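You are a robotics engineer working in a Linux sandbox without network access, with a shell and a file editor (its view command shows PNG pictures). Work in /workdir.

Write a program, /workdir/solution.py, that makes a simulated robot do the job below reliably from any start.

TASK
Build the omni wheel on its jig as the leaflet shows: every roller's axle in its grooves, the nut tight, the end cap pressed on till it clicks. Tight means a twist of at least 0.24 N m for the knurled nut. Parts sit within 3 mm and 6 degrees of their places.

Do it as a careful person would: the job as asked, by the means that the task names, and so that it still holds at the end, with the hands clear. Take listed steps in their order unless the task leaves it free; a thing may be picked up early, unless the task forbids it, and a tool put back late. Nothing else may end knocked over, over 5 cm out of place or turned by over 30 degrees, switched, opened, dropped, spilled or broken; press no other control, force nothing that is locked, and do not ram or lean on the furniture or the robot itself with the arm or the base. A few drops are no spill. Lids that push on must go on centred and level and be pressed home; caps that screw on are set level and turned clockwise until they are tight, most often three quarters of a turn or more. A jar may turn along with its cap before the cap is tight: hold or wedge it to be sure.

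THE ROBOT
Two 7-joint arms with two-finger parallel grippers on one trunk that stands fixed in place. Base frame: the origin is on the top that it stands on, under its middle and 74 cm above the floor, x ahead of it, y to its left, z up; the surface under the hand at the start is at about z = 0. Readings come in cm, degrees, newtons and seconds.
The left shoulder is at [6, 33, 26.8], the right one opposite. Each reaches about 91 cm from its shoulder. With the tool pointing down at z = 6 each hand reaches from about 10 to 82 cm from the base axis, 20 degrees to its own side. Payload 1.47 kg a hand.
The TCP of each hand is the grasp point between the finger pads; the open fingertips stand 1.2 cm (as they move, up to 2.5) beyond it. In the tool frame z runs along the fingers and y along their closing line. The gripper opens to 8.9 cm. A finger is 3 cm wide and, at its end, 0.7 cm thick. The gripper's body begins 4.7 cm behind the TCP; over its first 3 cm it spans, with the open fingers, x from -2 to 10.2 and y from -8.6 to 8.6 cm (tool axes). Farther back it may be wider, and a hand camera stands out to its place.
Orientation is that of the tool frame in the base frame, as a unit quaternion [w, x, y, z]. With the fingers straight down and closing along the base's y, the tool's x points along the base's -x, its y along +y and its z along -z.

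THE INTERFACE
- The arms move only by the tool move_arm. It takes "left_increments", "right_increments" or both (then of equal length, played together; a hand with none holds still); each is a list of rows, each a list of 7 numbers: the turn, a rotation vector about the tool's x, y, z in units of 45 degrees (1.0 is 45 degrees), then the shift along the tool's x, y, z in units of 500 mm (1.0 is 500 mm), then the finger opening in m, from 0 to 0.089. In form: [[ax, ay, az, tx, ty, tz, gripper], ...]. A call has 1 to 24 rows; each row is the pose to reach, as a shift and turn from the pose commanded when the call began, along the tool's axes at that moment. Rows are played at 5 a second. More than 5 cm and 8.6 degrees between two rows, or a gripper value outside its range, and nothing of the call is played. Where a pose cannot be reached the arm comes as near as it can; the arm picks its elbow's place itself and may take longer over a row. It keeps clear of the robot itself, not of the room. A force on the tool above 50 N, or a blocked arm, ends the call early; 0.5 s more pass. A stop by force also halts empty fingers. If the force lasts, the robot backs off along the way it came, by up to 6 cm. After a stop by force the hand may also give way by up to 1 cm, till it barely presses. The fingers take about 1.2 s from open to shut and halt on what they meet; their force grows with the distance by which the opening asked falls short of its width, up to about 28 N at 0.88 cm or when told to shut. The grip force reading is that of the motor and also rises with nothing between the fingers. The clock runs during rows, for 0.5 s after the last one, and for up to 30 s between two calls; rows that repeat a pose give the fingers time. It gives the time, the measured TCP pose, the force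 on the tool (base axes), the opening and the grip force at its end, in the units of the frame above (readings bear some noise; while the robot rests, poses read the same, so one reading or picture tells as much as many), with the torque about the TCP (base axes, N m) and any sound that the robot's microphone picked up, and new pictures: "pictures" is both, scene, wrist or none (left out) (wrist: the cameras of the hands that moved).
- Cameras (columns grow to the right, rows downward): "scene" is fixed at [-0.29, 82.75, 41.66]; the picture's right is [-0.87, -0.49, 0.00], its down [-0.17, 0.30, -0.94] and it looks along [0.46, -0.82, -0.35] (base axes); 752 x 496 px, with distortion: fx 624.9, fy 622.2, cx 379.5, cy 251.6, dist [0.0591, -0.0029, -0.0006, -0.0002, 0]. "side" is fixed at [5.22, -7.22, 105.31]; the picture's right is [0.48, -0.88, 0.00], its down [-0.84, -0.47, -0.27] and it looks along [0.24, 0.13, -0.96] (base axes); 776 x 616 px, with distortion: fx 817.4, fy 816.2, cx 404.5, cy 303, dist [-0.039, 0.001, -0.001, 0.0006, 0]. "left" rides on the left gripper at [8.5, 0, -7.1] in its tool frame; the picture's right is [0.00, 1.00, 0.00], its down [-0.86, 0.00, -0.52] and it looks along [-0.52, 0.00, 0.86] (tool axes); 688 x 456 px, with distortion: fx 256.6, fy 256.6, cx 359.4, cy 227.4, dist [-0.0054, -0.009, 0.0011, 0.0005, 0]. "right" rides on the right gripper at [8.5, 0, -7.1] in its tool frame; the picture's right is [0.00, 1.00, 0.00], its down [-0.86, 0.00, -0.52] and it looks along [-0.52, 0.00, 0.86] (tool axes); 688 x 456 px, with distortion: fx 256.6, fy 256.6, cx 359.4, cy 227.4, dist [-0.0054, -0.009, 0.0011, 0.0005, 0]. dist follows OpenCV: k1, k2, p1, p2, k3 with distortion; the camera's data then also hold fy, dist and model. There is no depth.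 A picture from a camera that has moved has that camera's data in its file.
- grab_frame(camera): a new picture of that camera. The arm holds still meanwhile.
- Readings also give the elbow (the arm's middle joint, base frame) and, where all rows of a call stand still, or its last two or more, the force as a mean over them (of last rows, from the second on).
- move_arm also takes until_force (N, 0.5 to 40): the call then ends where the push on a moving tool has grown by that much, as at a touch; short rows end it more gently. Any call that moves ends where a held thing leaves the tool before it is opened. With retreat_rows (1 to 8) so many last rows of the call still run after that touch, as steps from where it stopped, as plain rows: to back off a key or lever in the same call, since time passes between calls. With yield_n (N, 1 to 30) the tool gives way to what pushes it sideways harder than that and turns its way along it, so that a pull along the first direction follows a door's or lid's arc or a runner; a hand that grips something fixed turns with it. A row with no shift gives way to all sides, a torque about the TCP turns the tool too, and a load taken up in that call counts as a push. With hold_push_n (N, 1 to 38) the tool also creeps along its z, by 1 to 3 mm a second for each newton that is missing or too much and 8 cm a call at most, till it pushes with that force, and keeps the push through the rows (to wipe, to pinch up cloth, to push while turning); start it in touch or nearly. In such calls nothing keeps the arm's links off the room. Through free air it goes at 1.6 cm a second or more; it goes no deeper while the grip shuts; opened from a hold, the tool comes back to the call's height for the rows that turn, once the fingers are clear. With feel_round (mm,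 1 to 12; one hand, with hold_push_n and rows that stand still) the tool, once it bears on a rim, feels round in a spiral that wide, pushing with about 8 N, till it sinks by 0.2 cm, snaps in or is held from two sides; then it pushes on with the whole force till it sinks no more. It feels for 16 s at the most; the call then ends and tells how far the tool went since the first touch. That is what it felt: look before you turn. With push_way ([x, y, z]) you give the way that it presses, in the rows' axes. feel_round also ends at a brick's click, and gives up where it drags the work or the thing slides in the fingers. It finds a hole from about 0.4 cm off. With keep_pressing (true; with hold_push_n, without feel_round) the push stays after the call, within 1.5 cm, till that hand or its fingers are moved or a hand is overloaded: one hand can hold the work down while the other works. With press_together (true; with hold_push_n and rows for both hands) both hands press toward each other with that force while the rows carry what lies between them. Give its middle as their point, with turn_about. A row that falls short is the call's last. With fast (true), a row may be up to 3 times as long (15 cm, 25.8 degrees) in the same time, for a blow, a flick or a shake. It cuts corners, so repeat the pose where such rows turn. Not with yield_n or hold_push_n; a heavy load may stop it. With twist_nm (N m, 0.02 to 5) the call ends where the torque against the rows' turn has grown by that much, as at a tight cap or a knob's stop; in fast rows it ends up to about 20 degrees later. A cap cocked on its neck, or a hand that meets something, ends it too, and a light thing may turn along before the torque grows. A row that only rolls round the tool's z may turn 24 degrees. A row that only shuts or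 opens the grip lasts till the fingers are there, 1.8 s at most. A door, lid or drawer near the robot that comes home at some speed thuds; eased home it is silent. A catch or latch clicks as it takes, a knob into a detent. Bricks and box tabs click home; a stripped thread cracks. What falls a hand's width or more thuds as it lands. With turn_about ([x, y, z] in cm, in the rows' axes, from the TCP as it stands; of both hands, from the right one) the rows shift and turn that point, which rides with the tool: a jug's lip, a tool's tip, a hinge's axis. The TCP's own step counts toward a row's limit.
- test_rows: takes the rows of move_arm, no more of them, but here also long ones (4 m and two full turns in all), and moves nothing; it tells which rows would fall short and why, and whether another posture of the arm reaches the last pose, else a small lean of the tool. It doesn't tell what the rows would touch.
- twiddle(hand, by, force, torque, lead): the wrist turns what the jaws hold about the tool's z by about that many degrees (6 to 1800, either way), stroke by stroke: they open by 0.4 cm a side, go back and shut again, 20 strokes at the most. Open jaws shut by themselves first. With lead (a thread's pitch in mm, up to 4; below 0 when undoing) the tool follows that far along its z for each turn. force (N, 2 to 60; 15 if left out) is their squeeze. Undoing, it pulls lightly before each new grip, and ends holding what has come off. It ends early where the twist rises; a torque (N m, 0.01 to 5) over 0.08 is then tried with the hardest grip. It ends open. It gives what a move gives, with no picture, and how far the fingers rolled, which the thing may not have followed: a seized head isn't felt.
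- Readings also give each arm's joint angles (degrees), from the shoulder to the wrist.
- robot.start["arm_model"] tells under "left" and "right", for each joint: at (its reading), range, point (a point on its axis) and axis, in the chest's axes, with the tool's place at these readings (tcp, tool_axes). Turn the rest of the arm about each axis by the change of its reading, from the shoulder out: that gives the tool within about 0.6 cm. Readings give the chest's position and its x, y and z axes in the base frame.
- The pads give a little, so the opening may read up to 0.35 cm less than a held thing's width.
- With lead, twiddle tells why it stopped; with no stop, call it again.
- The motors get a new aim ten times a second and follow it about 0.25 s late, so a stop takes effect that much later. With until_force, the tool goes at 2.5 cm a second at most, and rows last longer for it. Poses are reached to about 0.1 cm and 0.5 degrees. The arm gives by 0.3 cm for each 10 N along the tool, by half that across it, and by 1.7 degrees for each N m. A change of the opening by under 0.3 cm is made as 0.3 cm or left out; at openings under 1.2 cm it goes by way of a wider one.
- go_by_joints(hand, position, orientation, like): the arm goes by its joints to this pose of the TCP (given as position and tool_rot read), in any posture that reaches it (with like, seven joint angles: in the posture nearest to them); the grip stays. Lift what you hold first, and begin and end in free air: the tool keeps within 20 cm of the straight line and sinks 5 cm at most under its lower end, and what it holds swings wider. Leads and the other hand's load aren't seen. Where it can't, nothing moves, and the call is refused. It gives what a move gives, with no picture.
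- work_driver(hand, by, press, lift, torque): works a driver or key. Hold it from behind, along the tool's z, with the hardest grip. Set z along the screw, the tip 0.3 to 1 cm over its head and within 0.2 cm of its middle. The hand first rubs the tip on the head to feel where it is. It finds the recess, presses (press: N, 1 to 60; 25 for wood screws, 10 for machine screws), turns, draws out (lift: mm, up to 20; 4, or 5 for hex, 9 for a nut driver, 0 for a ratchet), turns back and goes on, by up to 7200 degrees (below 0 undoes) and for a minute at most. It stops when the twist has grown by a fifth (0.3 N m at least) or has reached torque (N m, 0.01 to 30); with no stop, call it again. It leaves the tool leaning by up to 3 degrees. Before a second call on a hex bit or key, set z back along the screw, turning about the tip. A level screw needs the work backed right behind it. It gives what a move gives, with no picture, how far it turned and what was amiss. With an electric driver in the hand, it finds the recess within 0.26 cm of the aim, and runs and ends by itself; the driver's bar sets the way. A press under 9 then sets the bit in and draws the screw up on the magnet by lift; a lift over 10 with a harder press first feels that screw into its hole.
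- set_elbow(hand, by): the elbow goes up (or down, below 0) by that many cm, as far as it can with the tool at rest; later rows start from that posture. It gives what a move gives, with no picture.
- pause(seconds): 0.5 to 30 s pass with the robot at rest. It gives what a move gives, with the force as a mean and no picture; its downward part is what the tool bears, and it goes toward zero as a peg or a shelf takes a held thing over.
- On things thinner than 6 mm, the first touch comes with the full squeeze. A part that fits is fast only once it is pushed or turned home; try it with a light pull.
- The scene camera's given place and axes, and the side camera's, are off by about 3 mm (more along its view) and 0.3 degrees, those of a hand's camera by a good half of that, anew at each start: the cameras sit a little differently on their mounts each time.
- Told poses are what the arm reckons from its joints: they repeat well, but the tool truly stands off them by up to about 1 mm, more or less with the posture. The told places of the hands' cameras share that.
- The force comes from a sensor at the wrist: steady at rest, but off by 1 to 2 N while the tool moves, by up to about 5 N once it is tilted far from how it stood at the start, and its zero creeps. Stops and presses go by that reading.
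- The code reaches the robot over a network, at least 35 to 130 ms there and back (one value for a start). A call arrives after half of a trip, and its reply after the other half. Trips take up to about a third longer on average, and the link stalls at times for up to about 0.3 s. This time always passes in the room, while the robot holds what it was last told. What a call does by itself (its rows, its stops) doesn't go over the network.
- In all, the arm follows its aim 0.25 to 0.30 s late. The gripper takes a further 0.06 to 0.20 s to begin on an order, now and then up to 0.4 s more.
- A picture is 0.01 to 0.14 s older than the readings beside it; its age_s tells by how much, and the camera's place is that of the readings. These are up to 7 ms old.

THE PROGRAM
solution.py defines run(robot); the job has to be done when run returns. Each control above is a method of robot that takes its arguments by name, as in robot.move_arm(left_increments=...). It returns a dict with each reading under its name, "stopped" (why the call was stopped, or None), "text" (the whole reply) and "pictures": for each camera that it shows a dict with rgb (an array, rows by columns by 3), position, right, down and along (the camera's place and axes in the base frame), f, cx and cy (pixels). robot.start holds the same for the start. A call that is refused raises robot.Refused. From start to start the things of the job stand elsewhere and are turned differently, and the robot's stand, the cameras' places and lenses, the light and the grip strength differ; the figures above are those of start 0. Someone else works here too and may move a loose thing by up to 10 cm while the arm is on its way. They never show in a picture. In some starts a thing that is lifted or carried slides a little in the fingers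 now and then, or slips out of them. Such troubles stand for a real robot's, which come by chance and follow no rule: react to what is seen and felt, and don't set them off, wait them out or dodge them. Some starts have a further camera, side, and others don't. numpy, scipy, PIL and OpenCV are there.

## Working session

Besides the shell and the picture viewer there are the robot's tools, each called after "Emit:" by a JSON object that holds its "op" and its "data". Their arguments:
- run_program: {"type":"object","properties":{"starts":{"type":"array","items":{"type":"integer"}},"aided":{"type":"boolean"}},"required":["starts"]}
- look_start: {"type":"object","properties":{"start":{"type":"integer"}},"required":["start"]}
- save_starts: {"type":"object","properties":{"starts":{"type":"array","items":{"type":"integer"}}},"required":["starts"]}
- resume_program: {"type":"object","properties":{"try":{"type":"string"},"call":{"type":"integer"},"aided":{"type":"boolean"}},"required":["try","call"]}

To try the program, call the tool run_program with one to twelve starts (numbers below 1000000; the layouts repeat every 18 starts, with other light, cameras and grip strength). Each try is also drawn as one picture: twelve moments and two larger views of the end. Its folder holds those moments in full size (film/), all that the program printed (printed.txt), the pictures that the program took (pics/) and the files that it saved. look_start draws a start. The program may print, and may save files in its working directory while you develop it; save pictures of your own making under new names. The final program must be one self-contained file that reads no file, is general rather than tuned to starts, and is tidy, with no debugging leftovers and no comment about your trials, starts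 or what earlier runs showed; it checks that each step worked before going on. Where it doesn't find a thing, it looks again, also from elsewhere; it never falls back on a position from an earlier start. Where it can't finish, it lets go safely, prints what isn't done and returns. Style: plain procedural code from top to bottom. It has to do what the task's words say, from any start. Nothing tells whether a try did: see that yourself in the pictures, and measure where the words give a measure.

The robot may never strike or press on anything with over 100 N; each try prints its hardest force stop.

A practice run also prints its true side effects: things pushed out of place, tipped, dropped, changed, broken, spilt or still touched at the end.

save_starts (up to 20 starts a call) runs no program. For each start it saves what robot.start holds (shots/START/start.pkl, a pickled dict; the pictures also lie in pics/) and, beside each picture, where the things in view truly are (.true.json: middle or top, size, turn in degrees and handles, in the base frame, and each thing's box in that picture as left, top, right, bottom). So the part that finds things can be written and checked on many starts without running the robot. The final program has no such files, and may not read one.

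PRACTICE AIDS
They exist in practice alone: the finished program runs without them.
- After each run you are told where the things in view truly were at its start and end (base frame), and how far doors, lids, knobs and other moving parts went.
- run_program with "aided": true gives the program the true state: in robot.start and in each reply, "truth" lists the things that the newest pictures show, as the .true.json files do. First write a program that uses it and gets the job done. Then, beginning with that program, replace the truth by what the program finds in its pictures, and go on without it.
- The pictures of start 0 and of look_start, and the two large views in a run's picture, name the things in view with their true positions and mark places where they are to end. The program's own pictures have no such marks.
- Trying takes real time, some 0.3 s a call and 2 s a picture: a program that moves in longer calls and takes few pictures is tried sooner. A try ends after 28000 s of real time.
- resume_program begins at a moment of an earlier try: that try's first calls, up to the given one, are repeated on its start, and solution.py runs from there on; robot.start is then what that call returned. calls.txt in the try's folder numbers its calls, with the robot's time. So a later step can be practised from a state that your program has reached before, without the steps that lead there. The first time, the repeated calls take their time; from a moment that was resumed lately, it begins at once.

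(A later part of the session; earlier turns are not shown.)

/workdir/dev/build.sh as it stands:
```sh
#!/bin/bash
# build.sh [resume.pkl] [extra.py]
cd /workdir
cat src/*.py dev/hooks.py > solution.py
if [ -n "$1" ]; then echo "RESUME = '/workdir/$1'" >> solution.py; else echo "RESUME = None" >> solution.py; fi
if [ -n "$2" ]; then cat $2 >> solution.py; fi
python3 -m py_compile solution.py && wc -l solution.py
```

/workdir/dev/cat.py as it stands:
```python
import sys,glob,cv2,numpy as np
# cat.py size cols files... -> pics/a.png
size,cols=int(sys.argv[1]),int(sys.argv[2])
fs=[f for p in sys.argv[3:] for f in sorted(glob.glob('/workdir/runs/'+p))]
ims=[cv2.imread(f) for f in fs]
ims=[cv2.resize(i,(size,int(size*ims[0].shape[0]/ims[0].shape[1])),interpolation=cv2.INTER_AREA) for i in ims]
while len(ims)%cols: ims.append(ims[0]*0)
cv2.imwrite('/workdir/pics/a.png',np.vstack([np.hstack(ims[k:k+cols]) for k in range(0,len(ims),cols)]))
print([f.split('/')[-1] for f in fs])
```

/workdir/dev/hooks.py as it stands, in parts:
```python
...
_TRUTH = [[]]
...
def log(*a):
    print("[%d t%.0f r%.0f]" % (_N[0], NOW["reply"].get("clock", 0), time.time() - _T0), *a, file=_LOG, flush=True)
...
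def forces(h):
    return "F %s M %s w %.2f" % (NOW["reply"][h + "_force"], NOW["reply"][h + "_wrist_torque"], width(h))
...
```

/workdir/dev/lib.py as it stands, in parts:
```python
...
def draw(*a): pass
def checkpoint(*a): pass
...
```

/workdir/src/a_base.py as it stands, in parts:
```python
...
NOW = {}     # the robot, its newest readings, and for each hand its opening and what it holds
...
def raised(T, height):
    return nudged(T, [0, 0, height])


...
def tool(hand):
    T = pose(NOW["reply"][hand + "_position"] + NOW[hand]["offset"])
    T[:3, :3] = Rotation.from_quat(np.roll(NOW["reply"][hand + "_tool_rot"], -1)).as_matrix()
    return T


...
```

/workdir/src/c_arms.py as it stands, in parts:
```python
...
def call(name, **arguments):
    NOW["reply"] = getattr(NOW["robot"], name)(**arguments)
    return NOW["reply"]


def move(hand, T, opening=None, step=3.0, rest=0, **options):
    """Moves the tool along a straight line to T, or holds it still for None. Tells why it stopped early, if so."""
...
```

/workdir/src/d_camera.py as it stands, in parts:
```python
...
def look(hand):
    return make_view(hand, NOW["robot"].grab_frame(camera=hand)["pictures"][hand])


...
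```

```bash
cd /workdir && python3 dev/ev.py 011_start16 100 125 | cut -c1-190; python3 dev/ev.py 011_start16 226 316 | cut -c1-170 | grep -v -E " wheel | spider | miss "
```

```text
== 011_start16
101 pick (21.30 3.86 2.18 y65.6 t3.2) -> (21.37 4.00 2.03 y65.4 t0.2) merit 0.65 | true-est [0.03 -0. 0.17] dyaw -0.4 tilt 0
107 gripped F [-0.2, 0.3, 0.6] M [-0.03, -0.02, 0.01] w 5.92 24.5 [0. 0. 0.11 0.31 -0.03 0.41]
108 move_arm stopped=stopped in row 3 (left hand): the held thing left the tool; the commanded pose is now the measured one
109 spot [29. -24. 1.39] cost 4
109 go over: making room left 25
115 turn in seat left hub 0 cost 2 gap 1.75
115 turn in seat right hub 0 cost 4 gap 1.75
115 plan hub (36.84 12.77 0.00 y6.6 t0.0) cost 8 left (([0. , -0. , 5.3]), ([90., 0., 0.]), 3.77)
122 pick (36.84 12.77 0.00 y6.6 t0.0) -> (36.77 12.78 0.00 y5.2 t0.0) merit 0.25 | true-est [0.23 0.12 -0.03] dyaw -0.2 tilt 0
122 LOST hub (36.77 12.78 0.00 y5.2 t0.0)
   repeats: {}
== 011_start16
226 lowered to -0.08 False F [-0.3, -0.3, -1.1] M [0.06, 0.11, -0.04] w 2.75
232 placed [-0.15 -0.03 0.03 0. 0.23 -0.28] merit 0.71 | true-est [-0.27 0.09 0.] dyaw -0.3 tilt 21
232 turn in seat left roller 1 cost 19 gap 0.42
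232 turn in seat right roller 1 cost 9 gap 0.42
232 plan roller (38.52 0.27 1.26 y76.2 t0.6) cost 7 left (([-0. , 0. , 1.8]), ([0., 0., 0.]), 4.35)
239 pick (38.52 0.27 1.26 y76.2 t0.6) -> (38.73 0.34 1.25 y71.2 t0.7) merit 0.44 | true-est [-0.13 0.06 0.15] dyaw 4.8 tilt 0
245 gripped F [0.3, 0.3, 0.3] M [-0.07, 0.04, 0.01] w 2.75 28.0 [-0.1 0.05 -0.07 0.05 -0.22 0.09]
247 turn in seat left roller 1 cost 19 gap 0.42
250 grip [-0.4 -0.02 0.74 -0.12 -25.05 -0.84] merit 0.37 78 | true-est [0.19 0.39 0.72] dyaw 18.9 tilt 32
251 spot [38. 1. 1.39] cost 3
254 grip [-0.67 -0.05 0.44 0. -2.23 -0.97] merit 0.43 78 | true-est [0.49 -0.15 0.63] dyaw 3.7 tilt 1
256 set down [-0.02 -0.01 -0.53 -0.23 0.05 0.17] F [0.2, 0.4, -0.2] M [-0.05, 0.03, 0.01] w 2.75
259 plan roller (38.00 1.00 1.39 y180.0 t0.0) cost 7 left (([0. , 0. , 1.8]), ([0., 0., 0.]), 4.35)
266 pick (38.00 1.00 1.39 y180.0 t0.0) -> (38.01 1.18 1.14 y177.8 t-6.3) merit 0.27 | true-est [0.39 -0.28 0.26] dyaw 6.2 tilt 8
266 LOST roller (38.01 1.18 1.14 y177.8 t-6.3)
274 detect roller (38.19 0.82 1.38 y4.5 t5.6) score 1.60 merit 0.71
274 plan roller (38.19 0.82 1.38 y4.5 t5.6) cost 8 right (([0. , -0. , 1.8]), ([0., 0., -0.]), 4.35)
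280 pick (38.19 0.82 1.38 y4.5 t5.6) -> (38.31 0.85 1.30 y3.9 t4.1) merit 0.74 | true-est [0.09 0.05 0.1] dyaw 0.1 tilt 8
286 gripped F [-0.3, 0.0, 0.0] M [-0.01, -0.05, 0.0] w 2.75 28.1 [-0.02 0.01 -0.05 -0.01 -0.14 0.01]
288 turn in seat right roller 1 cost 8 gap 0.42
291 grip [-0.21 -0. 0.08 -0.02 -3.44 -0.28] merit 0.51 27 | true-est [-0.08 0.22 0.2] dyaw -1.4 tilt 36
294 grip [0.35 0.01 -0.41 0. 6.46 -0.13] merit 0.51 5 | true-est [0.25 -0.04 -0.15] dyaw 3.5 tilt 36
299 lowered to 1.02 True F [-0.8, 0.3, 1.1] M [-0.02, -0.1, 0.05] w 2.75
300 grip [-0.04 0.02 0.03 0. -0.23 0.59] merit 0.60 4 | true-est [0.19 -0.05 -0.15] dyaw 0.2 tilt 36
301 push to 0.80 F [-1.8, 0.5, 5.2] M [-0.07, -0.13, 0.03] w 2.75
302 lowered to 0.74 True F [-1.8, 0.0, 1.7] M [-0.04, -0.1, 0.05] w 2.75
303 grip [0.15 0.01 -0.18 -0. -0.42 -0.12] merit 0.53 4 | true-est [0.34 -0.17 -0.24] dyaw -0.1 tilt 37
304 wiggle to 0.75 F [-2.8, 1.6, 4.2] M [-0.04, -0.11, 0.04] w 2.75
305 lowered to 0.73 True F [-2.0, 0.2, 2.7] M [-0.01, -0.08, 0.06] w 2.75
306 grip [-0.26 -0.01 0.39 -0.04 -9.56 -0.51] merit 0.62 21 | true-est [0.11 0.07 0.01] dyaw -6.4 tilt 37
307 move_arm stopped=stopped in row 4 (right hand): it sank and bears again, or is held from two sides; the commanded pose is now the measured one | the right tool went s
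307 feel to -0.34 F [-2.0, 0.1, 0.8] M [-0.08, -0.1, 0.06] w 2.75
308 lowered to -0.12 False F [-1.1, -0.5, -0.1] M [-0.04, -0.08, 0.05] w 2.75
314 placed [-0.04 -0.03 -0.15 0. 0.19 -0.38] merit 0.25 | true-est [0.22 -0.5 -1.12] dyaw -1.4 tilt 63
314 LOST roller (24.48 5.50 4.62 y-2.6 t-0.2)
   repeats: {}
```

```bash
cd /workdir && for s in 0 7 8 11 13 16; do grep calibrate runs/011_start$s/log.txt | cut -c1-330; done; python3 dev/ev.py 011_start16 47 100 | cut -c1-170 | grep -v detect; python3 dev/cat.py 480 4 '011_start16/d101_pick*.jpg' '011_start16/d122_pick*.jpg' '011_start16/d239_pick*.jpg' '011_start16/d250*.jpg' '011_start16/d254*.jpg' '011_start16/d291*.jpg' '011_start16/d294*.jpg' '011_start16/d300*.jpg' '011_start16/d306*.jpg'
```

```text
[30 t62 r66] calibrate left 4 [-0.06  0.05 -0.14  0.04  0.14 -0.02] [('(29.06 5.53 -0.00 y0.2 t0.0)', np.float64(0.86)), ('(15.88 -6.83 -0.00 y75.9 t0.0)', np.float64(0.72)), ('(40.62 -10.81 0.00 y0.7 t0.0)', np.float64(0.72)), ('(32.27 -28.76 -0.00 y73.0 t0.0)', np.float64(0.76))]
[47 t94 r94] calibrate right 4 [-0.15  0.13 -0.21 -0.03 -0.01 -0.03] [('(29.02 5.50 -0.00 y-0.1 t0.0)', np.float64(0.89)), ('(15.76 -6.81 0.00 y75.7 t0.0)', np.float64(0.76)), ('(40.52 -10.90 0.00 y0.3 t0.0)', np.float64(0.77)), ('(32.04 -28.80 0.00 y72.8 t0.0)', np.float64(0.79))]
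[30 t61 r64] calibrate left 4 [ 0.01  0.06  0.18  0.08 -0.03 -0.16] [('(29.04 5.49 -0.00 y0.1 t0.0)', np.float64(0.84)), ('(18.32 -5.51 -0.00 y73.1 t0.0)', np.float64(0.82)), ('(40.06 -11.90 0.00 y2.2 t0.0)', np.float64(0.77)), ('(47.03 -28.80 0.00 y27.0 t0.0)', np.float64(0.81))]
[47 t96 r95] calibrate right 4 [-0.04  0.17 -0.23 -0.14  0.02 -0.01] [('(28.97 5.49 -0.00 y0.0 t0.0)', np.float64(0.85)), ('(18.25 -5.52 0.00 y73.0 t0.0)', np.float64(0.81)), ('(40.00 -11.92 -0.00 y2.1 t0.0)', np.float64(0.78)), ('(46.99 -28.81 0.00 y27.0 t0.0)', np.float64(0.82))]
[30 t57 r54] calibrate left 4 [-0.06  0.08  0.09 -0.17 -0.11  0.01] [('(24.10 -9.57 -0.00 y0.0 t0.0)', np.float64(0.83)), ('(19.63 -25.08 -0.00 y45.0 t0.0)', np.float64(0.8)), ('(35.39 -24.26 0.00 y2.3 t0.0)', np.float64(0.7)), ('(20.16 -44.18 0.00 y20.2 t0.0)', np.float64(0.75))]
[47 t91 r86] calibrate right 4 [-0.01 -0.    0.15 -0.04 -0.16 -0.09] [('(24.06 -9.48 -0.00 y0.0 t0.0)', np.float64(0.9)), ('(19.57 -25.00 -0.00 y45.0 t0.0)', np.float64(0.81)), ('(35.35 -24.21 0.00 y2.4 t0.0)', np.float64(0.77)), ('(20.09 -44.12 -0.00 y20.3 t0.0)', np.float64(0.76))]
[30 t64 r58] calibrate left 4 [-0.21  0.21  0.04 -0.03  0.12  0.17] [('(29.01 5.48 -0.00 y0.1 t0.0)', np.float64(0.84)), ('(14.21 -3.75 -0.00 y23.9 t0.0)', np.float64(0.75)), ('(38.78 -10.08 0.00 y13.6 t0.0)', np.float64(0.71)), ('(23.19 -26.17 -0.00 y78.5 t0.0)', np.float64(0.76))]
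[47 t97 r94] calibrate right 4 [ 0.06 -0.02 -0.07 -0.03 -0.04  0.01] [('(29.00 5.50 -0.00 y0.1 t0.0)', np.float64(0.89)), ('(14.15 -3.75 0.00 y23.9 t0.0)', np.float64(0.79)), ('(38.78 -10.09 0.00 y13.6 t0.0)', np.float64(0.79)), ('(23.16 -26.18 0.00 y78.6 t0.0)', np.float64(0.81))]
[31 t62 r61] calibrate left 4 [-0.1   0.15 -0.37 -0.12  0.1  -0.06] [('(23.98 0.50 -0.00 y-0.0 t0.0)', np.float64(0.88)), ('(5.90 -16.56 -0.00 y46.0 t0.0)', np.float64(0.76)), ('(34.14 -14.19 0.00 y-1.4 t0.0)', np.float64(0.79))]
[48 t95 r86] calibrate right 4 [-0.06 -0.05 -0.03  0.04  0.18 -0.14] [('(24.11 0.58 0.00 y0.1 t0.0)', np.float64(0.87)), ('(5.98 -16.55 -0.00 y45.8 t0.0)', np.float64(0.73)), ('(34.29 -14.20 0.00 y-1.4 t0.0)', np.float64(0.7)), ('(43.54 -31.96 -0.00 y53.4 t0.0)', np.float64(0.76))]
[30 t59 r61] calibrate left 4 [ 0.1   0.16  0.22  0.18  0.02 -0.14] [('(23.80 0.32 0.00 y0.3 t0.0)', np.float64(0.42)), ('(22.19 -35.18 -0.00 y17.0 t0.0)', np.float64(0.67))]
[47 t91 r87] calibrate right 4 [ 0.05 -0.12 -0.07 -0.07 -0.07  0.07] [('(23.98 0.50 0.00 y0.1 t0.0)', np.float64(0.7)), ('(19.69 -15.92 -0.00 y23.7 t0.0)', np.float64(0.75)), ('(35.48 -14.47 0.00 y0.2 t0.0)', np.float64(0.72)), ('(22.34 -35.84 -0.00 y16.5 t0.0)', np.float64(0.69))]
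== 011_start16
47 calibrate right 4 [0.05 -0.12 -0.07 -0.07 -0.07 0.07] [('(23.98 0.50 0.00 y0.1 t0.0)', (0.7)), ('(19.69 -15.92 -0.00 y23.7 t0.0)', (0.75)), ('(35.48 -14.47 0.00 y0.2 t
47 [('jig', '(23.89 0.41 0.00 y0.2 t0.0)'), ('tray', '(29.32 20.86 0.00 y90.2 t0.0)'), ('tray', '(20.53 21.67 0.00 y94.1 t0.0)'), ('inner spider', '(19.59 -16.04 -0.00 y2
47 in the way? inner spider (19.59 -16.04 -0.00 y23.8 t0.0) 0 0
47 in the way? roller (38.52 0.27 1.26 y76.2 t0.6) 0 0
47 in the way? roller (12.00 12.34 1.35 y71.0 t3.2) 0 0
47 plan roller (21.30 3.86 2.18 y65.6 t3.2) cost 73 right (([-0. , 0. , 1.5]), ([-90., 0., 0.]), 7.6)
47 plan roller (28.66 -3.79 2.19 y44.5 t-2.9) cost 6 right (([0. , -0. , 1.8]), ([180., 0., 0.]), 4.35)
54 pick (28.66 -3.79 2.19 y44.5 t-2.9) -> (28.61 -3.74 2.07 y44.4 t0.3) merit 0.67 | true-est [0.19 0.14 0.13] dyaw -0.4 tilt 0
60 gripped F [-0.1, 0.0, 0.2] M [0.0, -0.03, 0.0] w 2.75 27.4 [0.01 -0.07 0.03 0.14 0.25 -0.34]
62 spot [35. 6. 1.39] cost 50
65 grip [-0.04 0.01 0.05 0. -1.07 0.35] merit 0.53 4 | true-est [0.16 0.05 0.07] dyaw 0.2 tilt 0
67 set down [0.06 0.03 -0.14 -0. -0.07 0.22] F [-0.1, 0.1, 0.2] M [0.04, -0.04, 0.0] w 2.75
70 plan roller (28.36 7.58 1.17 y69.4 t0.5) cost 20 right (([0.8, -0. , 1.8]), ([180., 0., 0.]), 4.35)
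77 pick (28.36 7.58 1.17 y69.4 t0.5) -> (28.34 7.63 1.40 y68.4 t-14.5) merit 0.69 | true-est [0.16 0.17 0.1] dyaw 7.6 tilt 32
83 gripped F [-0.3, 0.1, 0.0] M [-0.02, -0.05, 0.02] w 2.75 27.3 [0.01 -0.02 -0.04 0.11 0.04 0.31]
85 spot [40. -6. 1.39] cost 11
88 grip [-0.06 0.02 -0.11 0. -0.22 0.1] merit 0.51 4 | true-est [-0.03 0.05 0.05] dyaw -0.9 tilt 29
90 set down [0.02 -0. -0.07 -0. 0.13 -0.21] F [-0.2, -0.2, 0.2] M [0.02, -0.04, 0.0] w 2.75
93 plan roller (21.30 3.86 2.18 y65.6 t3.2) cost 73 left (([-0. , 0. , 1.5]), ([-90., 0., 0.]), 7.6)
   repeats: {}
['d101_pick0.jpg', 'd101_pick1.jpg', 'd122_pick0.jpg', 'd122_pick1.jpg', 'd239_pick0.jpg', 'd239_pick1.jpg', 'd250_insert0.jpg', 'd254_aside0.jpg', 'd291_insert0.jpg', 'd294_insert0.jpg', 'd300_caught0.jpg', 'd306_caught0.jpg']
```

View /workdir/pics/a.png

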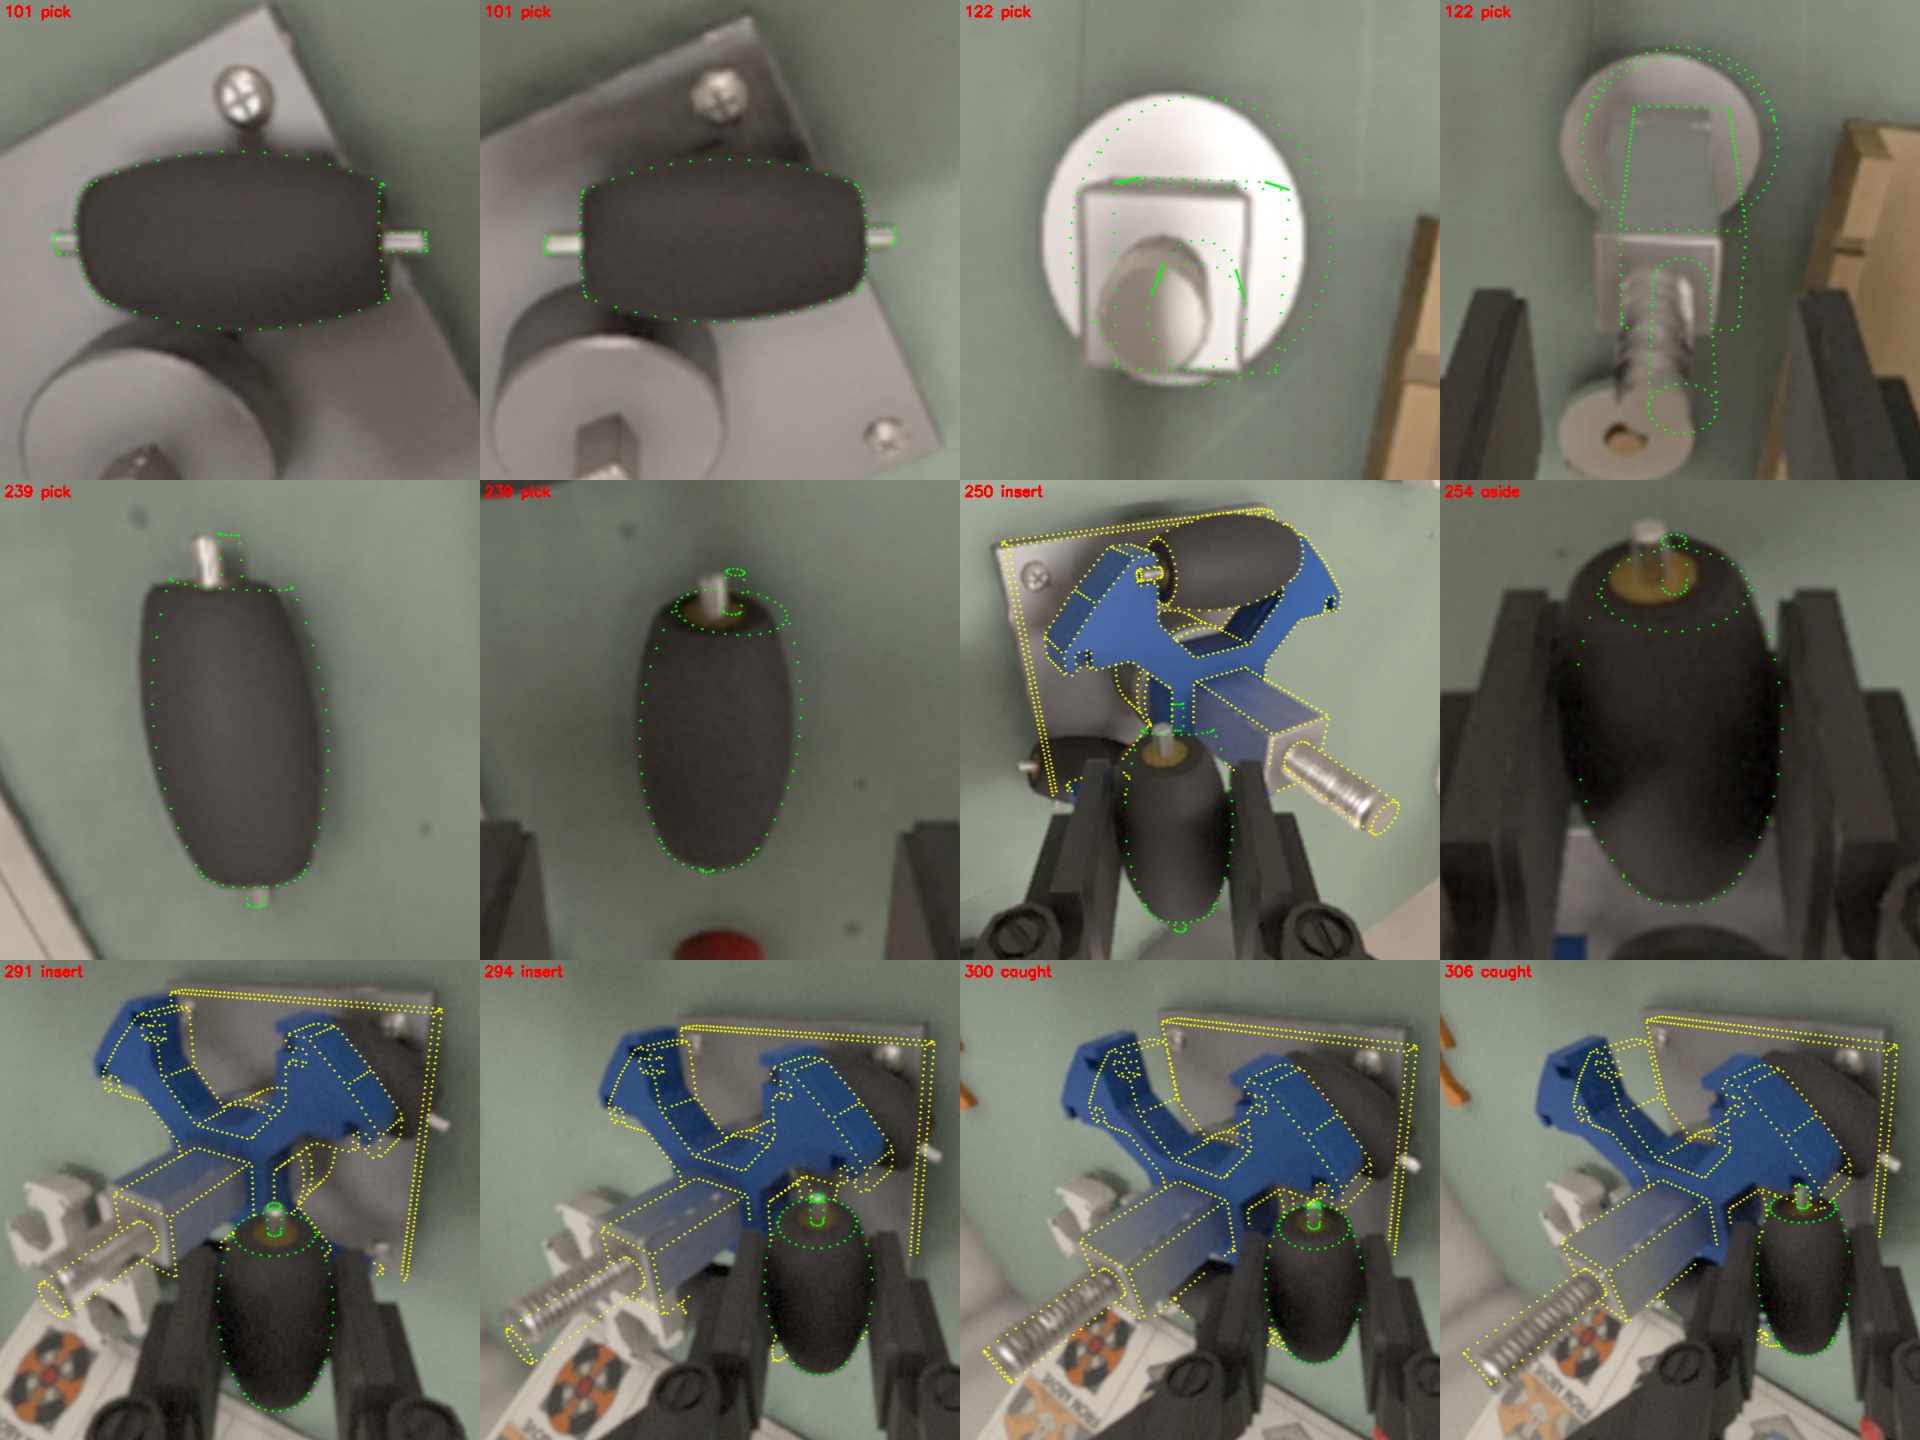

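```bash
cd /workdir && cat > dev/x1.py <<'E'
def screw_on(hand):
    thing = NOW[hand]["thing"]
    h = lambda: (tool(hand) @ NOW[hand]["held"])[2, 3]
    def nut_z():
        v = look(hand); draw("nut", [{**thing, "pose": tool(hand) @ NOW[hand]["held"]}], [v])
        return [(t["centre"], t["yaw"], t.get("tilt")) for t in _TRUTH[0] if t["name"] == "knurled nut"]
    log("start", h(), nut_z())
    s = move(hand, raised(tool(hand), -1.5), step=0.08, until_force=4)
    log("touch", h(), s, forces(hand), nut_z())
    checkpoint("touched")
    for k in range(3):
        r = call("twiddle", hand=hand, by=360, force=15, torque=0.3, lead=1.5)
        log(r["text"])
        log("twiddled", h(), forces(hand), nut_z())
    raise SystemExit
E
dev/build.sh runs/011_start0/c489.pkl dev/x1.py
```

```text
1454 solution.py
```

Emit:
{"op": "resume_program", "data": {"try": "011_start0", "call": 489, "aided": true}}

```text
start 0: the program ran to its end; ended at 830 s after 68 calls; force stops 0; side effects: none; picture: runs/012_start0/film.png
truly, at the start (base frame, cm): drive hub middle [40.3, 11.0, 4.5], turned -108.0 degrees; inner spider middle [15.8, -6.8, 0.8], turned -14.0 degrees; middle spider middle [40.5, -10.9, 1.5], turned -90.0 degrees; outer spider middle [32.1, -28.8, 0.5], turned -17.0 degrees; clamp washer middle [43.6, 19.7, 1.2], turned -107.0 degrees; roller middle [24.8, 35.6, 2.0], turned -95.0 degrees; roller middle [22.8, 18.2, 1.5], turned 19.0 degrees; roller middle [5.7, 13.7, 1.4], turned 14.0 degrees; roller middle [45.3, 1.1, 1.4], turned 1.0 degrees; roller middle [31.8, 12.9, 1.4], turned 98.0 degrees; roller middle [35.5, 27.9, 2.0], turned -93.0 degrees; roller middle [35.2, 23.3, 2.0], turned -93.0 degrees; roller middle [20.7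, 3.6, 1.4], turned 70.0 degrees; knurled nut middle [49.8, 32.0, 0.7], turned -73.0 degrees; end cap middle [31.4, -6.0, 0.8], turned -104.0 degrees; washer rest middle [43.6, 19.7, 0.9], turned -107.0 degrees
truly, at the end (base frame, cm): drive hub middle [29.0, 5.5, 7.3], turned -92.0 degrees; inner spider middle [29.1, 5.5, 4.2], turned -1.0 degrees; middle spider middle [29.0, 5.5, 6.5], turned -92.0 degrees; outer spider middle [29.1, 5.5, 8.5], turned 88.0 degrees; clamp washer middle [29.1, 5.5, 9.1], turned -145.0 degrees; roller middle [25.8, 9.1, 7.8], turned -47.0 degrees; roller middle [25.5, 2.2, 7.8], turned 43.0 degrees; roller middle [32.6, 8.8, 7.8], turned 43.0 degrees; roller middle [24.2, 5.6, 4.9], turned -1.0 degrees; roller middle [32.4, 2.0, 7.8], turned -47.0 degrees; roller middle [33.9, 5.4, 4.9], turned -1.0 degrees; roller middle [28.9, 0.6, 4.9], turned -91.0 degrees; roller middle [29.1, 10.4, 4.9], turned -91.0 degrees; knurled nut middle [30.8, 9.6, 9.7], turned 6.0 degrees; end cap middle [31.4, -6.0, 0.8], turned -104.0 degrees; washer rest middle [43.6, 19.7, 0.9], turned -107.0 degrees
reached the nut
```

```bash
cd /workdir && python3 dev/ev.py 012_start0 489 700 | cut -c1-200 | grep -v -E " wheel | miss "; grep -A12 "twiddle" runs/012_start0/log.txt | cut -c1-700 | head -50; python3 dev/cat.py 480 4 '012_start0/d*.jpg'
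```

```text
== 012_start0
489 turn in seat left washer 0 cost 12 gap 0.17
489 turn in seat right washer 0 cost 15 gap 0.17
489 plan washer (43.66 19.74 1.00 y-0.0 t0.0) cost 7 left (([-0. , -0. , 2.1]), ([-120., 0., 0.]), 5.4)
493 pick (43.66 19.74 1.00 y-0.0 t0.0) -> (43.64 19.72 1.00 y0.0 t0.0) merit 0.96 | true-est [-0.04 -0.02 -0.] dyaw -17.0 tilt 0
499 gripped F [-0.2, 0.0, 0.2] M [-0.01, -0.03, 0.0] w 3.69 24.1 [-0.07 -0.02 0.05 0.16 -0.04 -0.1]
501 turn in seat left washer 0 cost 12 gap 0.17
504 grip [0.04 0.01 0.02 0.11 0.19 -0.] merit 0.76 4 | true-est [-0.01 0.04 -0.] dyaw -15.4 tilt 0
507 grip [-0.02 -0. 0.02 -0.06 -0.28 -0.] merit 0.82 4 | true-est [0.04 -0.02 -0.03] dyaw -15.4 tilt 1
512 lowered to 2.53 True F [-0.2, 0.1, -0.3] M [-0.02, -0.03, 0.0] w 3.64
513 grip [0. 0. -0.04 -0.25 -3.71 -0.14] merit 0.81 4 | true-est [-0.04 -0.01 0.] dyaw -14.5 tilt 4
514 push to 2.54 F [-0.4, 1.6, 5.6] M [0.03, 0.03, -0.01] w 3.51
515 lowered to 1.74 False F [-1.5, -0.6, -0.1] M [0.0, 0.02, 0.0] w 3.51
516 lowered to -0.00 False F [-2.2, -0.2, 2.4] M [0.04, 0.02, 0.01] w 3.51
522 placed [0.02 -0.08 0.14 -1.01 1.54 -0.] merit 0.83 | true-est [0.01 0.02 -0.07] dyaw -8.2 tilt 0
522 turn in seat left nut 0 cost 1 gap 1.53
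522 turn in seat right nut 0 cost 4 gap 1.53
522 plan nut (49.80 32.07 0.00 y17.9 t0.0) cost 7 left (([-0. , 0. , 2.7]), ([-105., 0., 0.]), 5.06)
526 pick (49.80 32.07 0.00 y17.9 t0.0) -> (49.80 32.06 0.00 y47.2 t0.0) merit 0.79 | true-est [0. -0.06 -0.] dyaw -30.2 tilt 0
526 plan nut (49.80 32.06 0.00 y47.2 t0.0) cost 6 left (([-0. , -0. , 2.7]), ([-135., 0., 0.]), 5.06)
530 pick (49.80 32.06 0.00 y47.2 t0.0) -> (49.80 32.10 -0.00 y47.5 t0.0) merit 0.78 | true-est [-0. -0.1 0.] dyaw -30.5 tilt 0
536 gripped F [-0.3, 0.0, 0.0] M [-0.01, -0.04, 0.0] w 3.28 24.3 [0. -0. 0.06 -0.65 -0.01 0.29]
538 turn in seat left nut 0 cost 1 gap 1.54
541 grip [-0.05 0.01 0.12 0.09 1.31 0.44] merit 0.63 4 | true-est [0.04 -0. 0.02] dyaw -29.9 tilt 1
544 grip [-0.01 0.01 0.01 0.17 -0.25 -0.25] merit 0.63 4 | true-est [0.05 0.1 0.01] dyaw -29.6 tilt 1
549 start 12.098415203477611 [([29.2, 5.7, 12.9], -122.0, 1)]
552 twiddle stopped=the grip shut on nothing | fingers rolled: 290.0 | strokes: 2 | stopped: the grip shut on nothing
552 clock: 825.7
553 twiddled 11.496317414048871 F [-0.3, 0.0, -0.2] M [-0.01, -0.04, 0.0] w 0.00 [([30.8, 9.6, 9.7], 6.0, 176)]
554 twiddle stopped=the jaws are shut, and hold nothing | fingers rolled: 0.0 | strokes: 0 | stopped: the jaws are shut, and hold nothing
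554 clock: 827.9
555 twiddled 11.496317414048871 F [-0.2, -0.1, -0.1] M [0.01, -0.04, 0.0] w 0.00 [([30.8, 9.6, 9.7], 6.0, 176)]
556 twiddle stopped=the jaws are shut, and hold nothing | fingers rolled: 0.0 | strokes: 0 | stopped: the jaws are shut, and hold nothing
556 clock: 830.1
557 twiddled 11.496317414048871 F [-0.3, -0.1, 0.0] M [0.0, -0.04, 0.01] w 0.00 [([30.8, 9.6, 9.7], 6.0, 176)]
   repeats: {}
[552 t826 r540]       twiddle stopped=the grip shut on nothing | fingers rolled: 290.0 | strokes: 2 | stopped: the grip shut on nothing
[552 t826 r540] clock: 825.7
left_position: [29.26, 5.84, 14.32]
left_tool_rot: [0.009, 0.836, -0.548, 0.001]
left_force: [-0.3, 0.0, -0.2]
left_mean force: [-0.24, -0.09, -0.08]
left_wrist_torque: [-0.01, -0.04, 0.0]
left_width: 0.0
left_gripper_force: 22.9
left_joint angles: [70.4, -15.9, -21.3, 147.5, -6.5, 47.2, -12.3]
left_elbow: [6.7, 36.8, 56.31]
right_position: [29.97, -33.0, 65.92]
right_tool_rot: [0.344, -0.002, 0.939, 0.001]
--
[553 t826 r541] twiddled 11.496317414048871 F [-0.3, 0.0, -0.2] M [-0.01, -0.04, 0.0] w 0.00 [([30.8, 9.6, 9.7], 6.0, 176)]
[554 t828 r542]       twiddle stopped=the jaws are shut, and hold nothing | fingers rolled: 0.0 | strokes: 0 | stopped: the jaws are shut, and hold nothing
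[554 t828 r542] clock: 827.9
left_position: [29.26, 5.84, 14.32]
left_tool_rot: [0.009, 0.836, -0.548, 0.001]
left_force: [-0.2, -0.1, -0.1]
left_mean force: [-0.24, -0.11, -0.06]
left_wrist_torque: [0.01, -0.04, 0.0]
left_width: 0.0
left_gripper_force: 22.2
left_joint angles: [70.4, -15.9, -21.3, 147.5, -6.5, 47.2, -12.3]
left_elbow: [6.7, 36.8, 56.31]
right_position: [29.97, -33.0, 65.92]
right_tool_rot: [0.344, -0.002, 0.939, 0.001]
--
[555 t828 r543] twiddled 11.496317414048871 F [-0.2, -0.1, -0.1] M [0.01, -0.04, 0.0] w 0.00 [([30.8, 9.6, 9.7], 6.0, 176)]
[556 t830 r544]       twiddle stopped=the jaws are shut, and hold nothing | fingers rolled: 0.0 | strokes: 0 | stopped: the jaws are shut, and hold nothing
[556 t830 r544] clock: 830.1
left_position: [29.26, 5.84, 14.32]
left_tool_rot: [0.009, 0.836, -0.548, 0.001]
left_force: [-0.3, -0.1, 0.0]
left_mean force: [-0.2, -0.12, -0.07]
left_wrist_torque: [0.0, -0.04, 0.01]
left_width: 0.0
left_gripper_force: 23.0
left_joint angles: [70.4, -15.9, -21.3, 147.5, -6.5, 47.2, -12.3]
left_elbow: [6.7, 36.8, 56.31]
right_position: [29.97, -33.0, 65.92]
right_tool_rot: [0.344, -0.002, 0.939, 0.001]
--
[557 t830 r545] twiddled 11.496317414048871 F [-0.3, -0.1, 0.0] M [0.0, -0.04, 0.01] w 0.00 [([30.8, 9.6, 9.7], 6.0, 176)]
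['d493_pick0.jpg', 'd504_insert0.jpg', 'd507_insert0.jpg', 'd513_caught0.jpg', 'd522_placed0.jpg', 'd522_placed1.jpg', 'd526_pick0.jpg', 'd530_pick0.jpg', 'd541_insert0.jpg', 'd544_insert0.jpg', 'd549_nut0.jpg', 'd551_nut0.jpg', 'd553_nut0.jpg', 'd555_nut0.jpg', 'd557_nut0.jpg']
```

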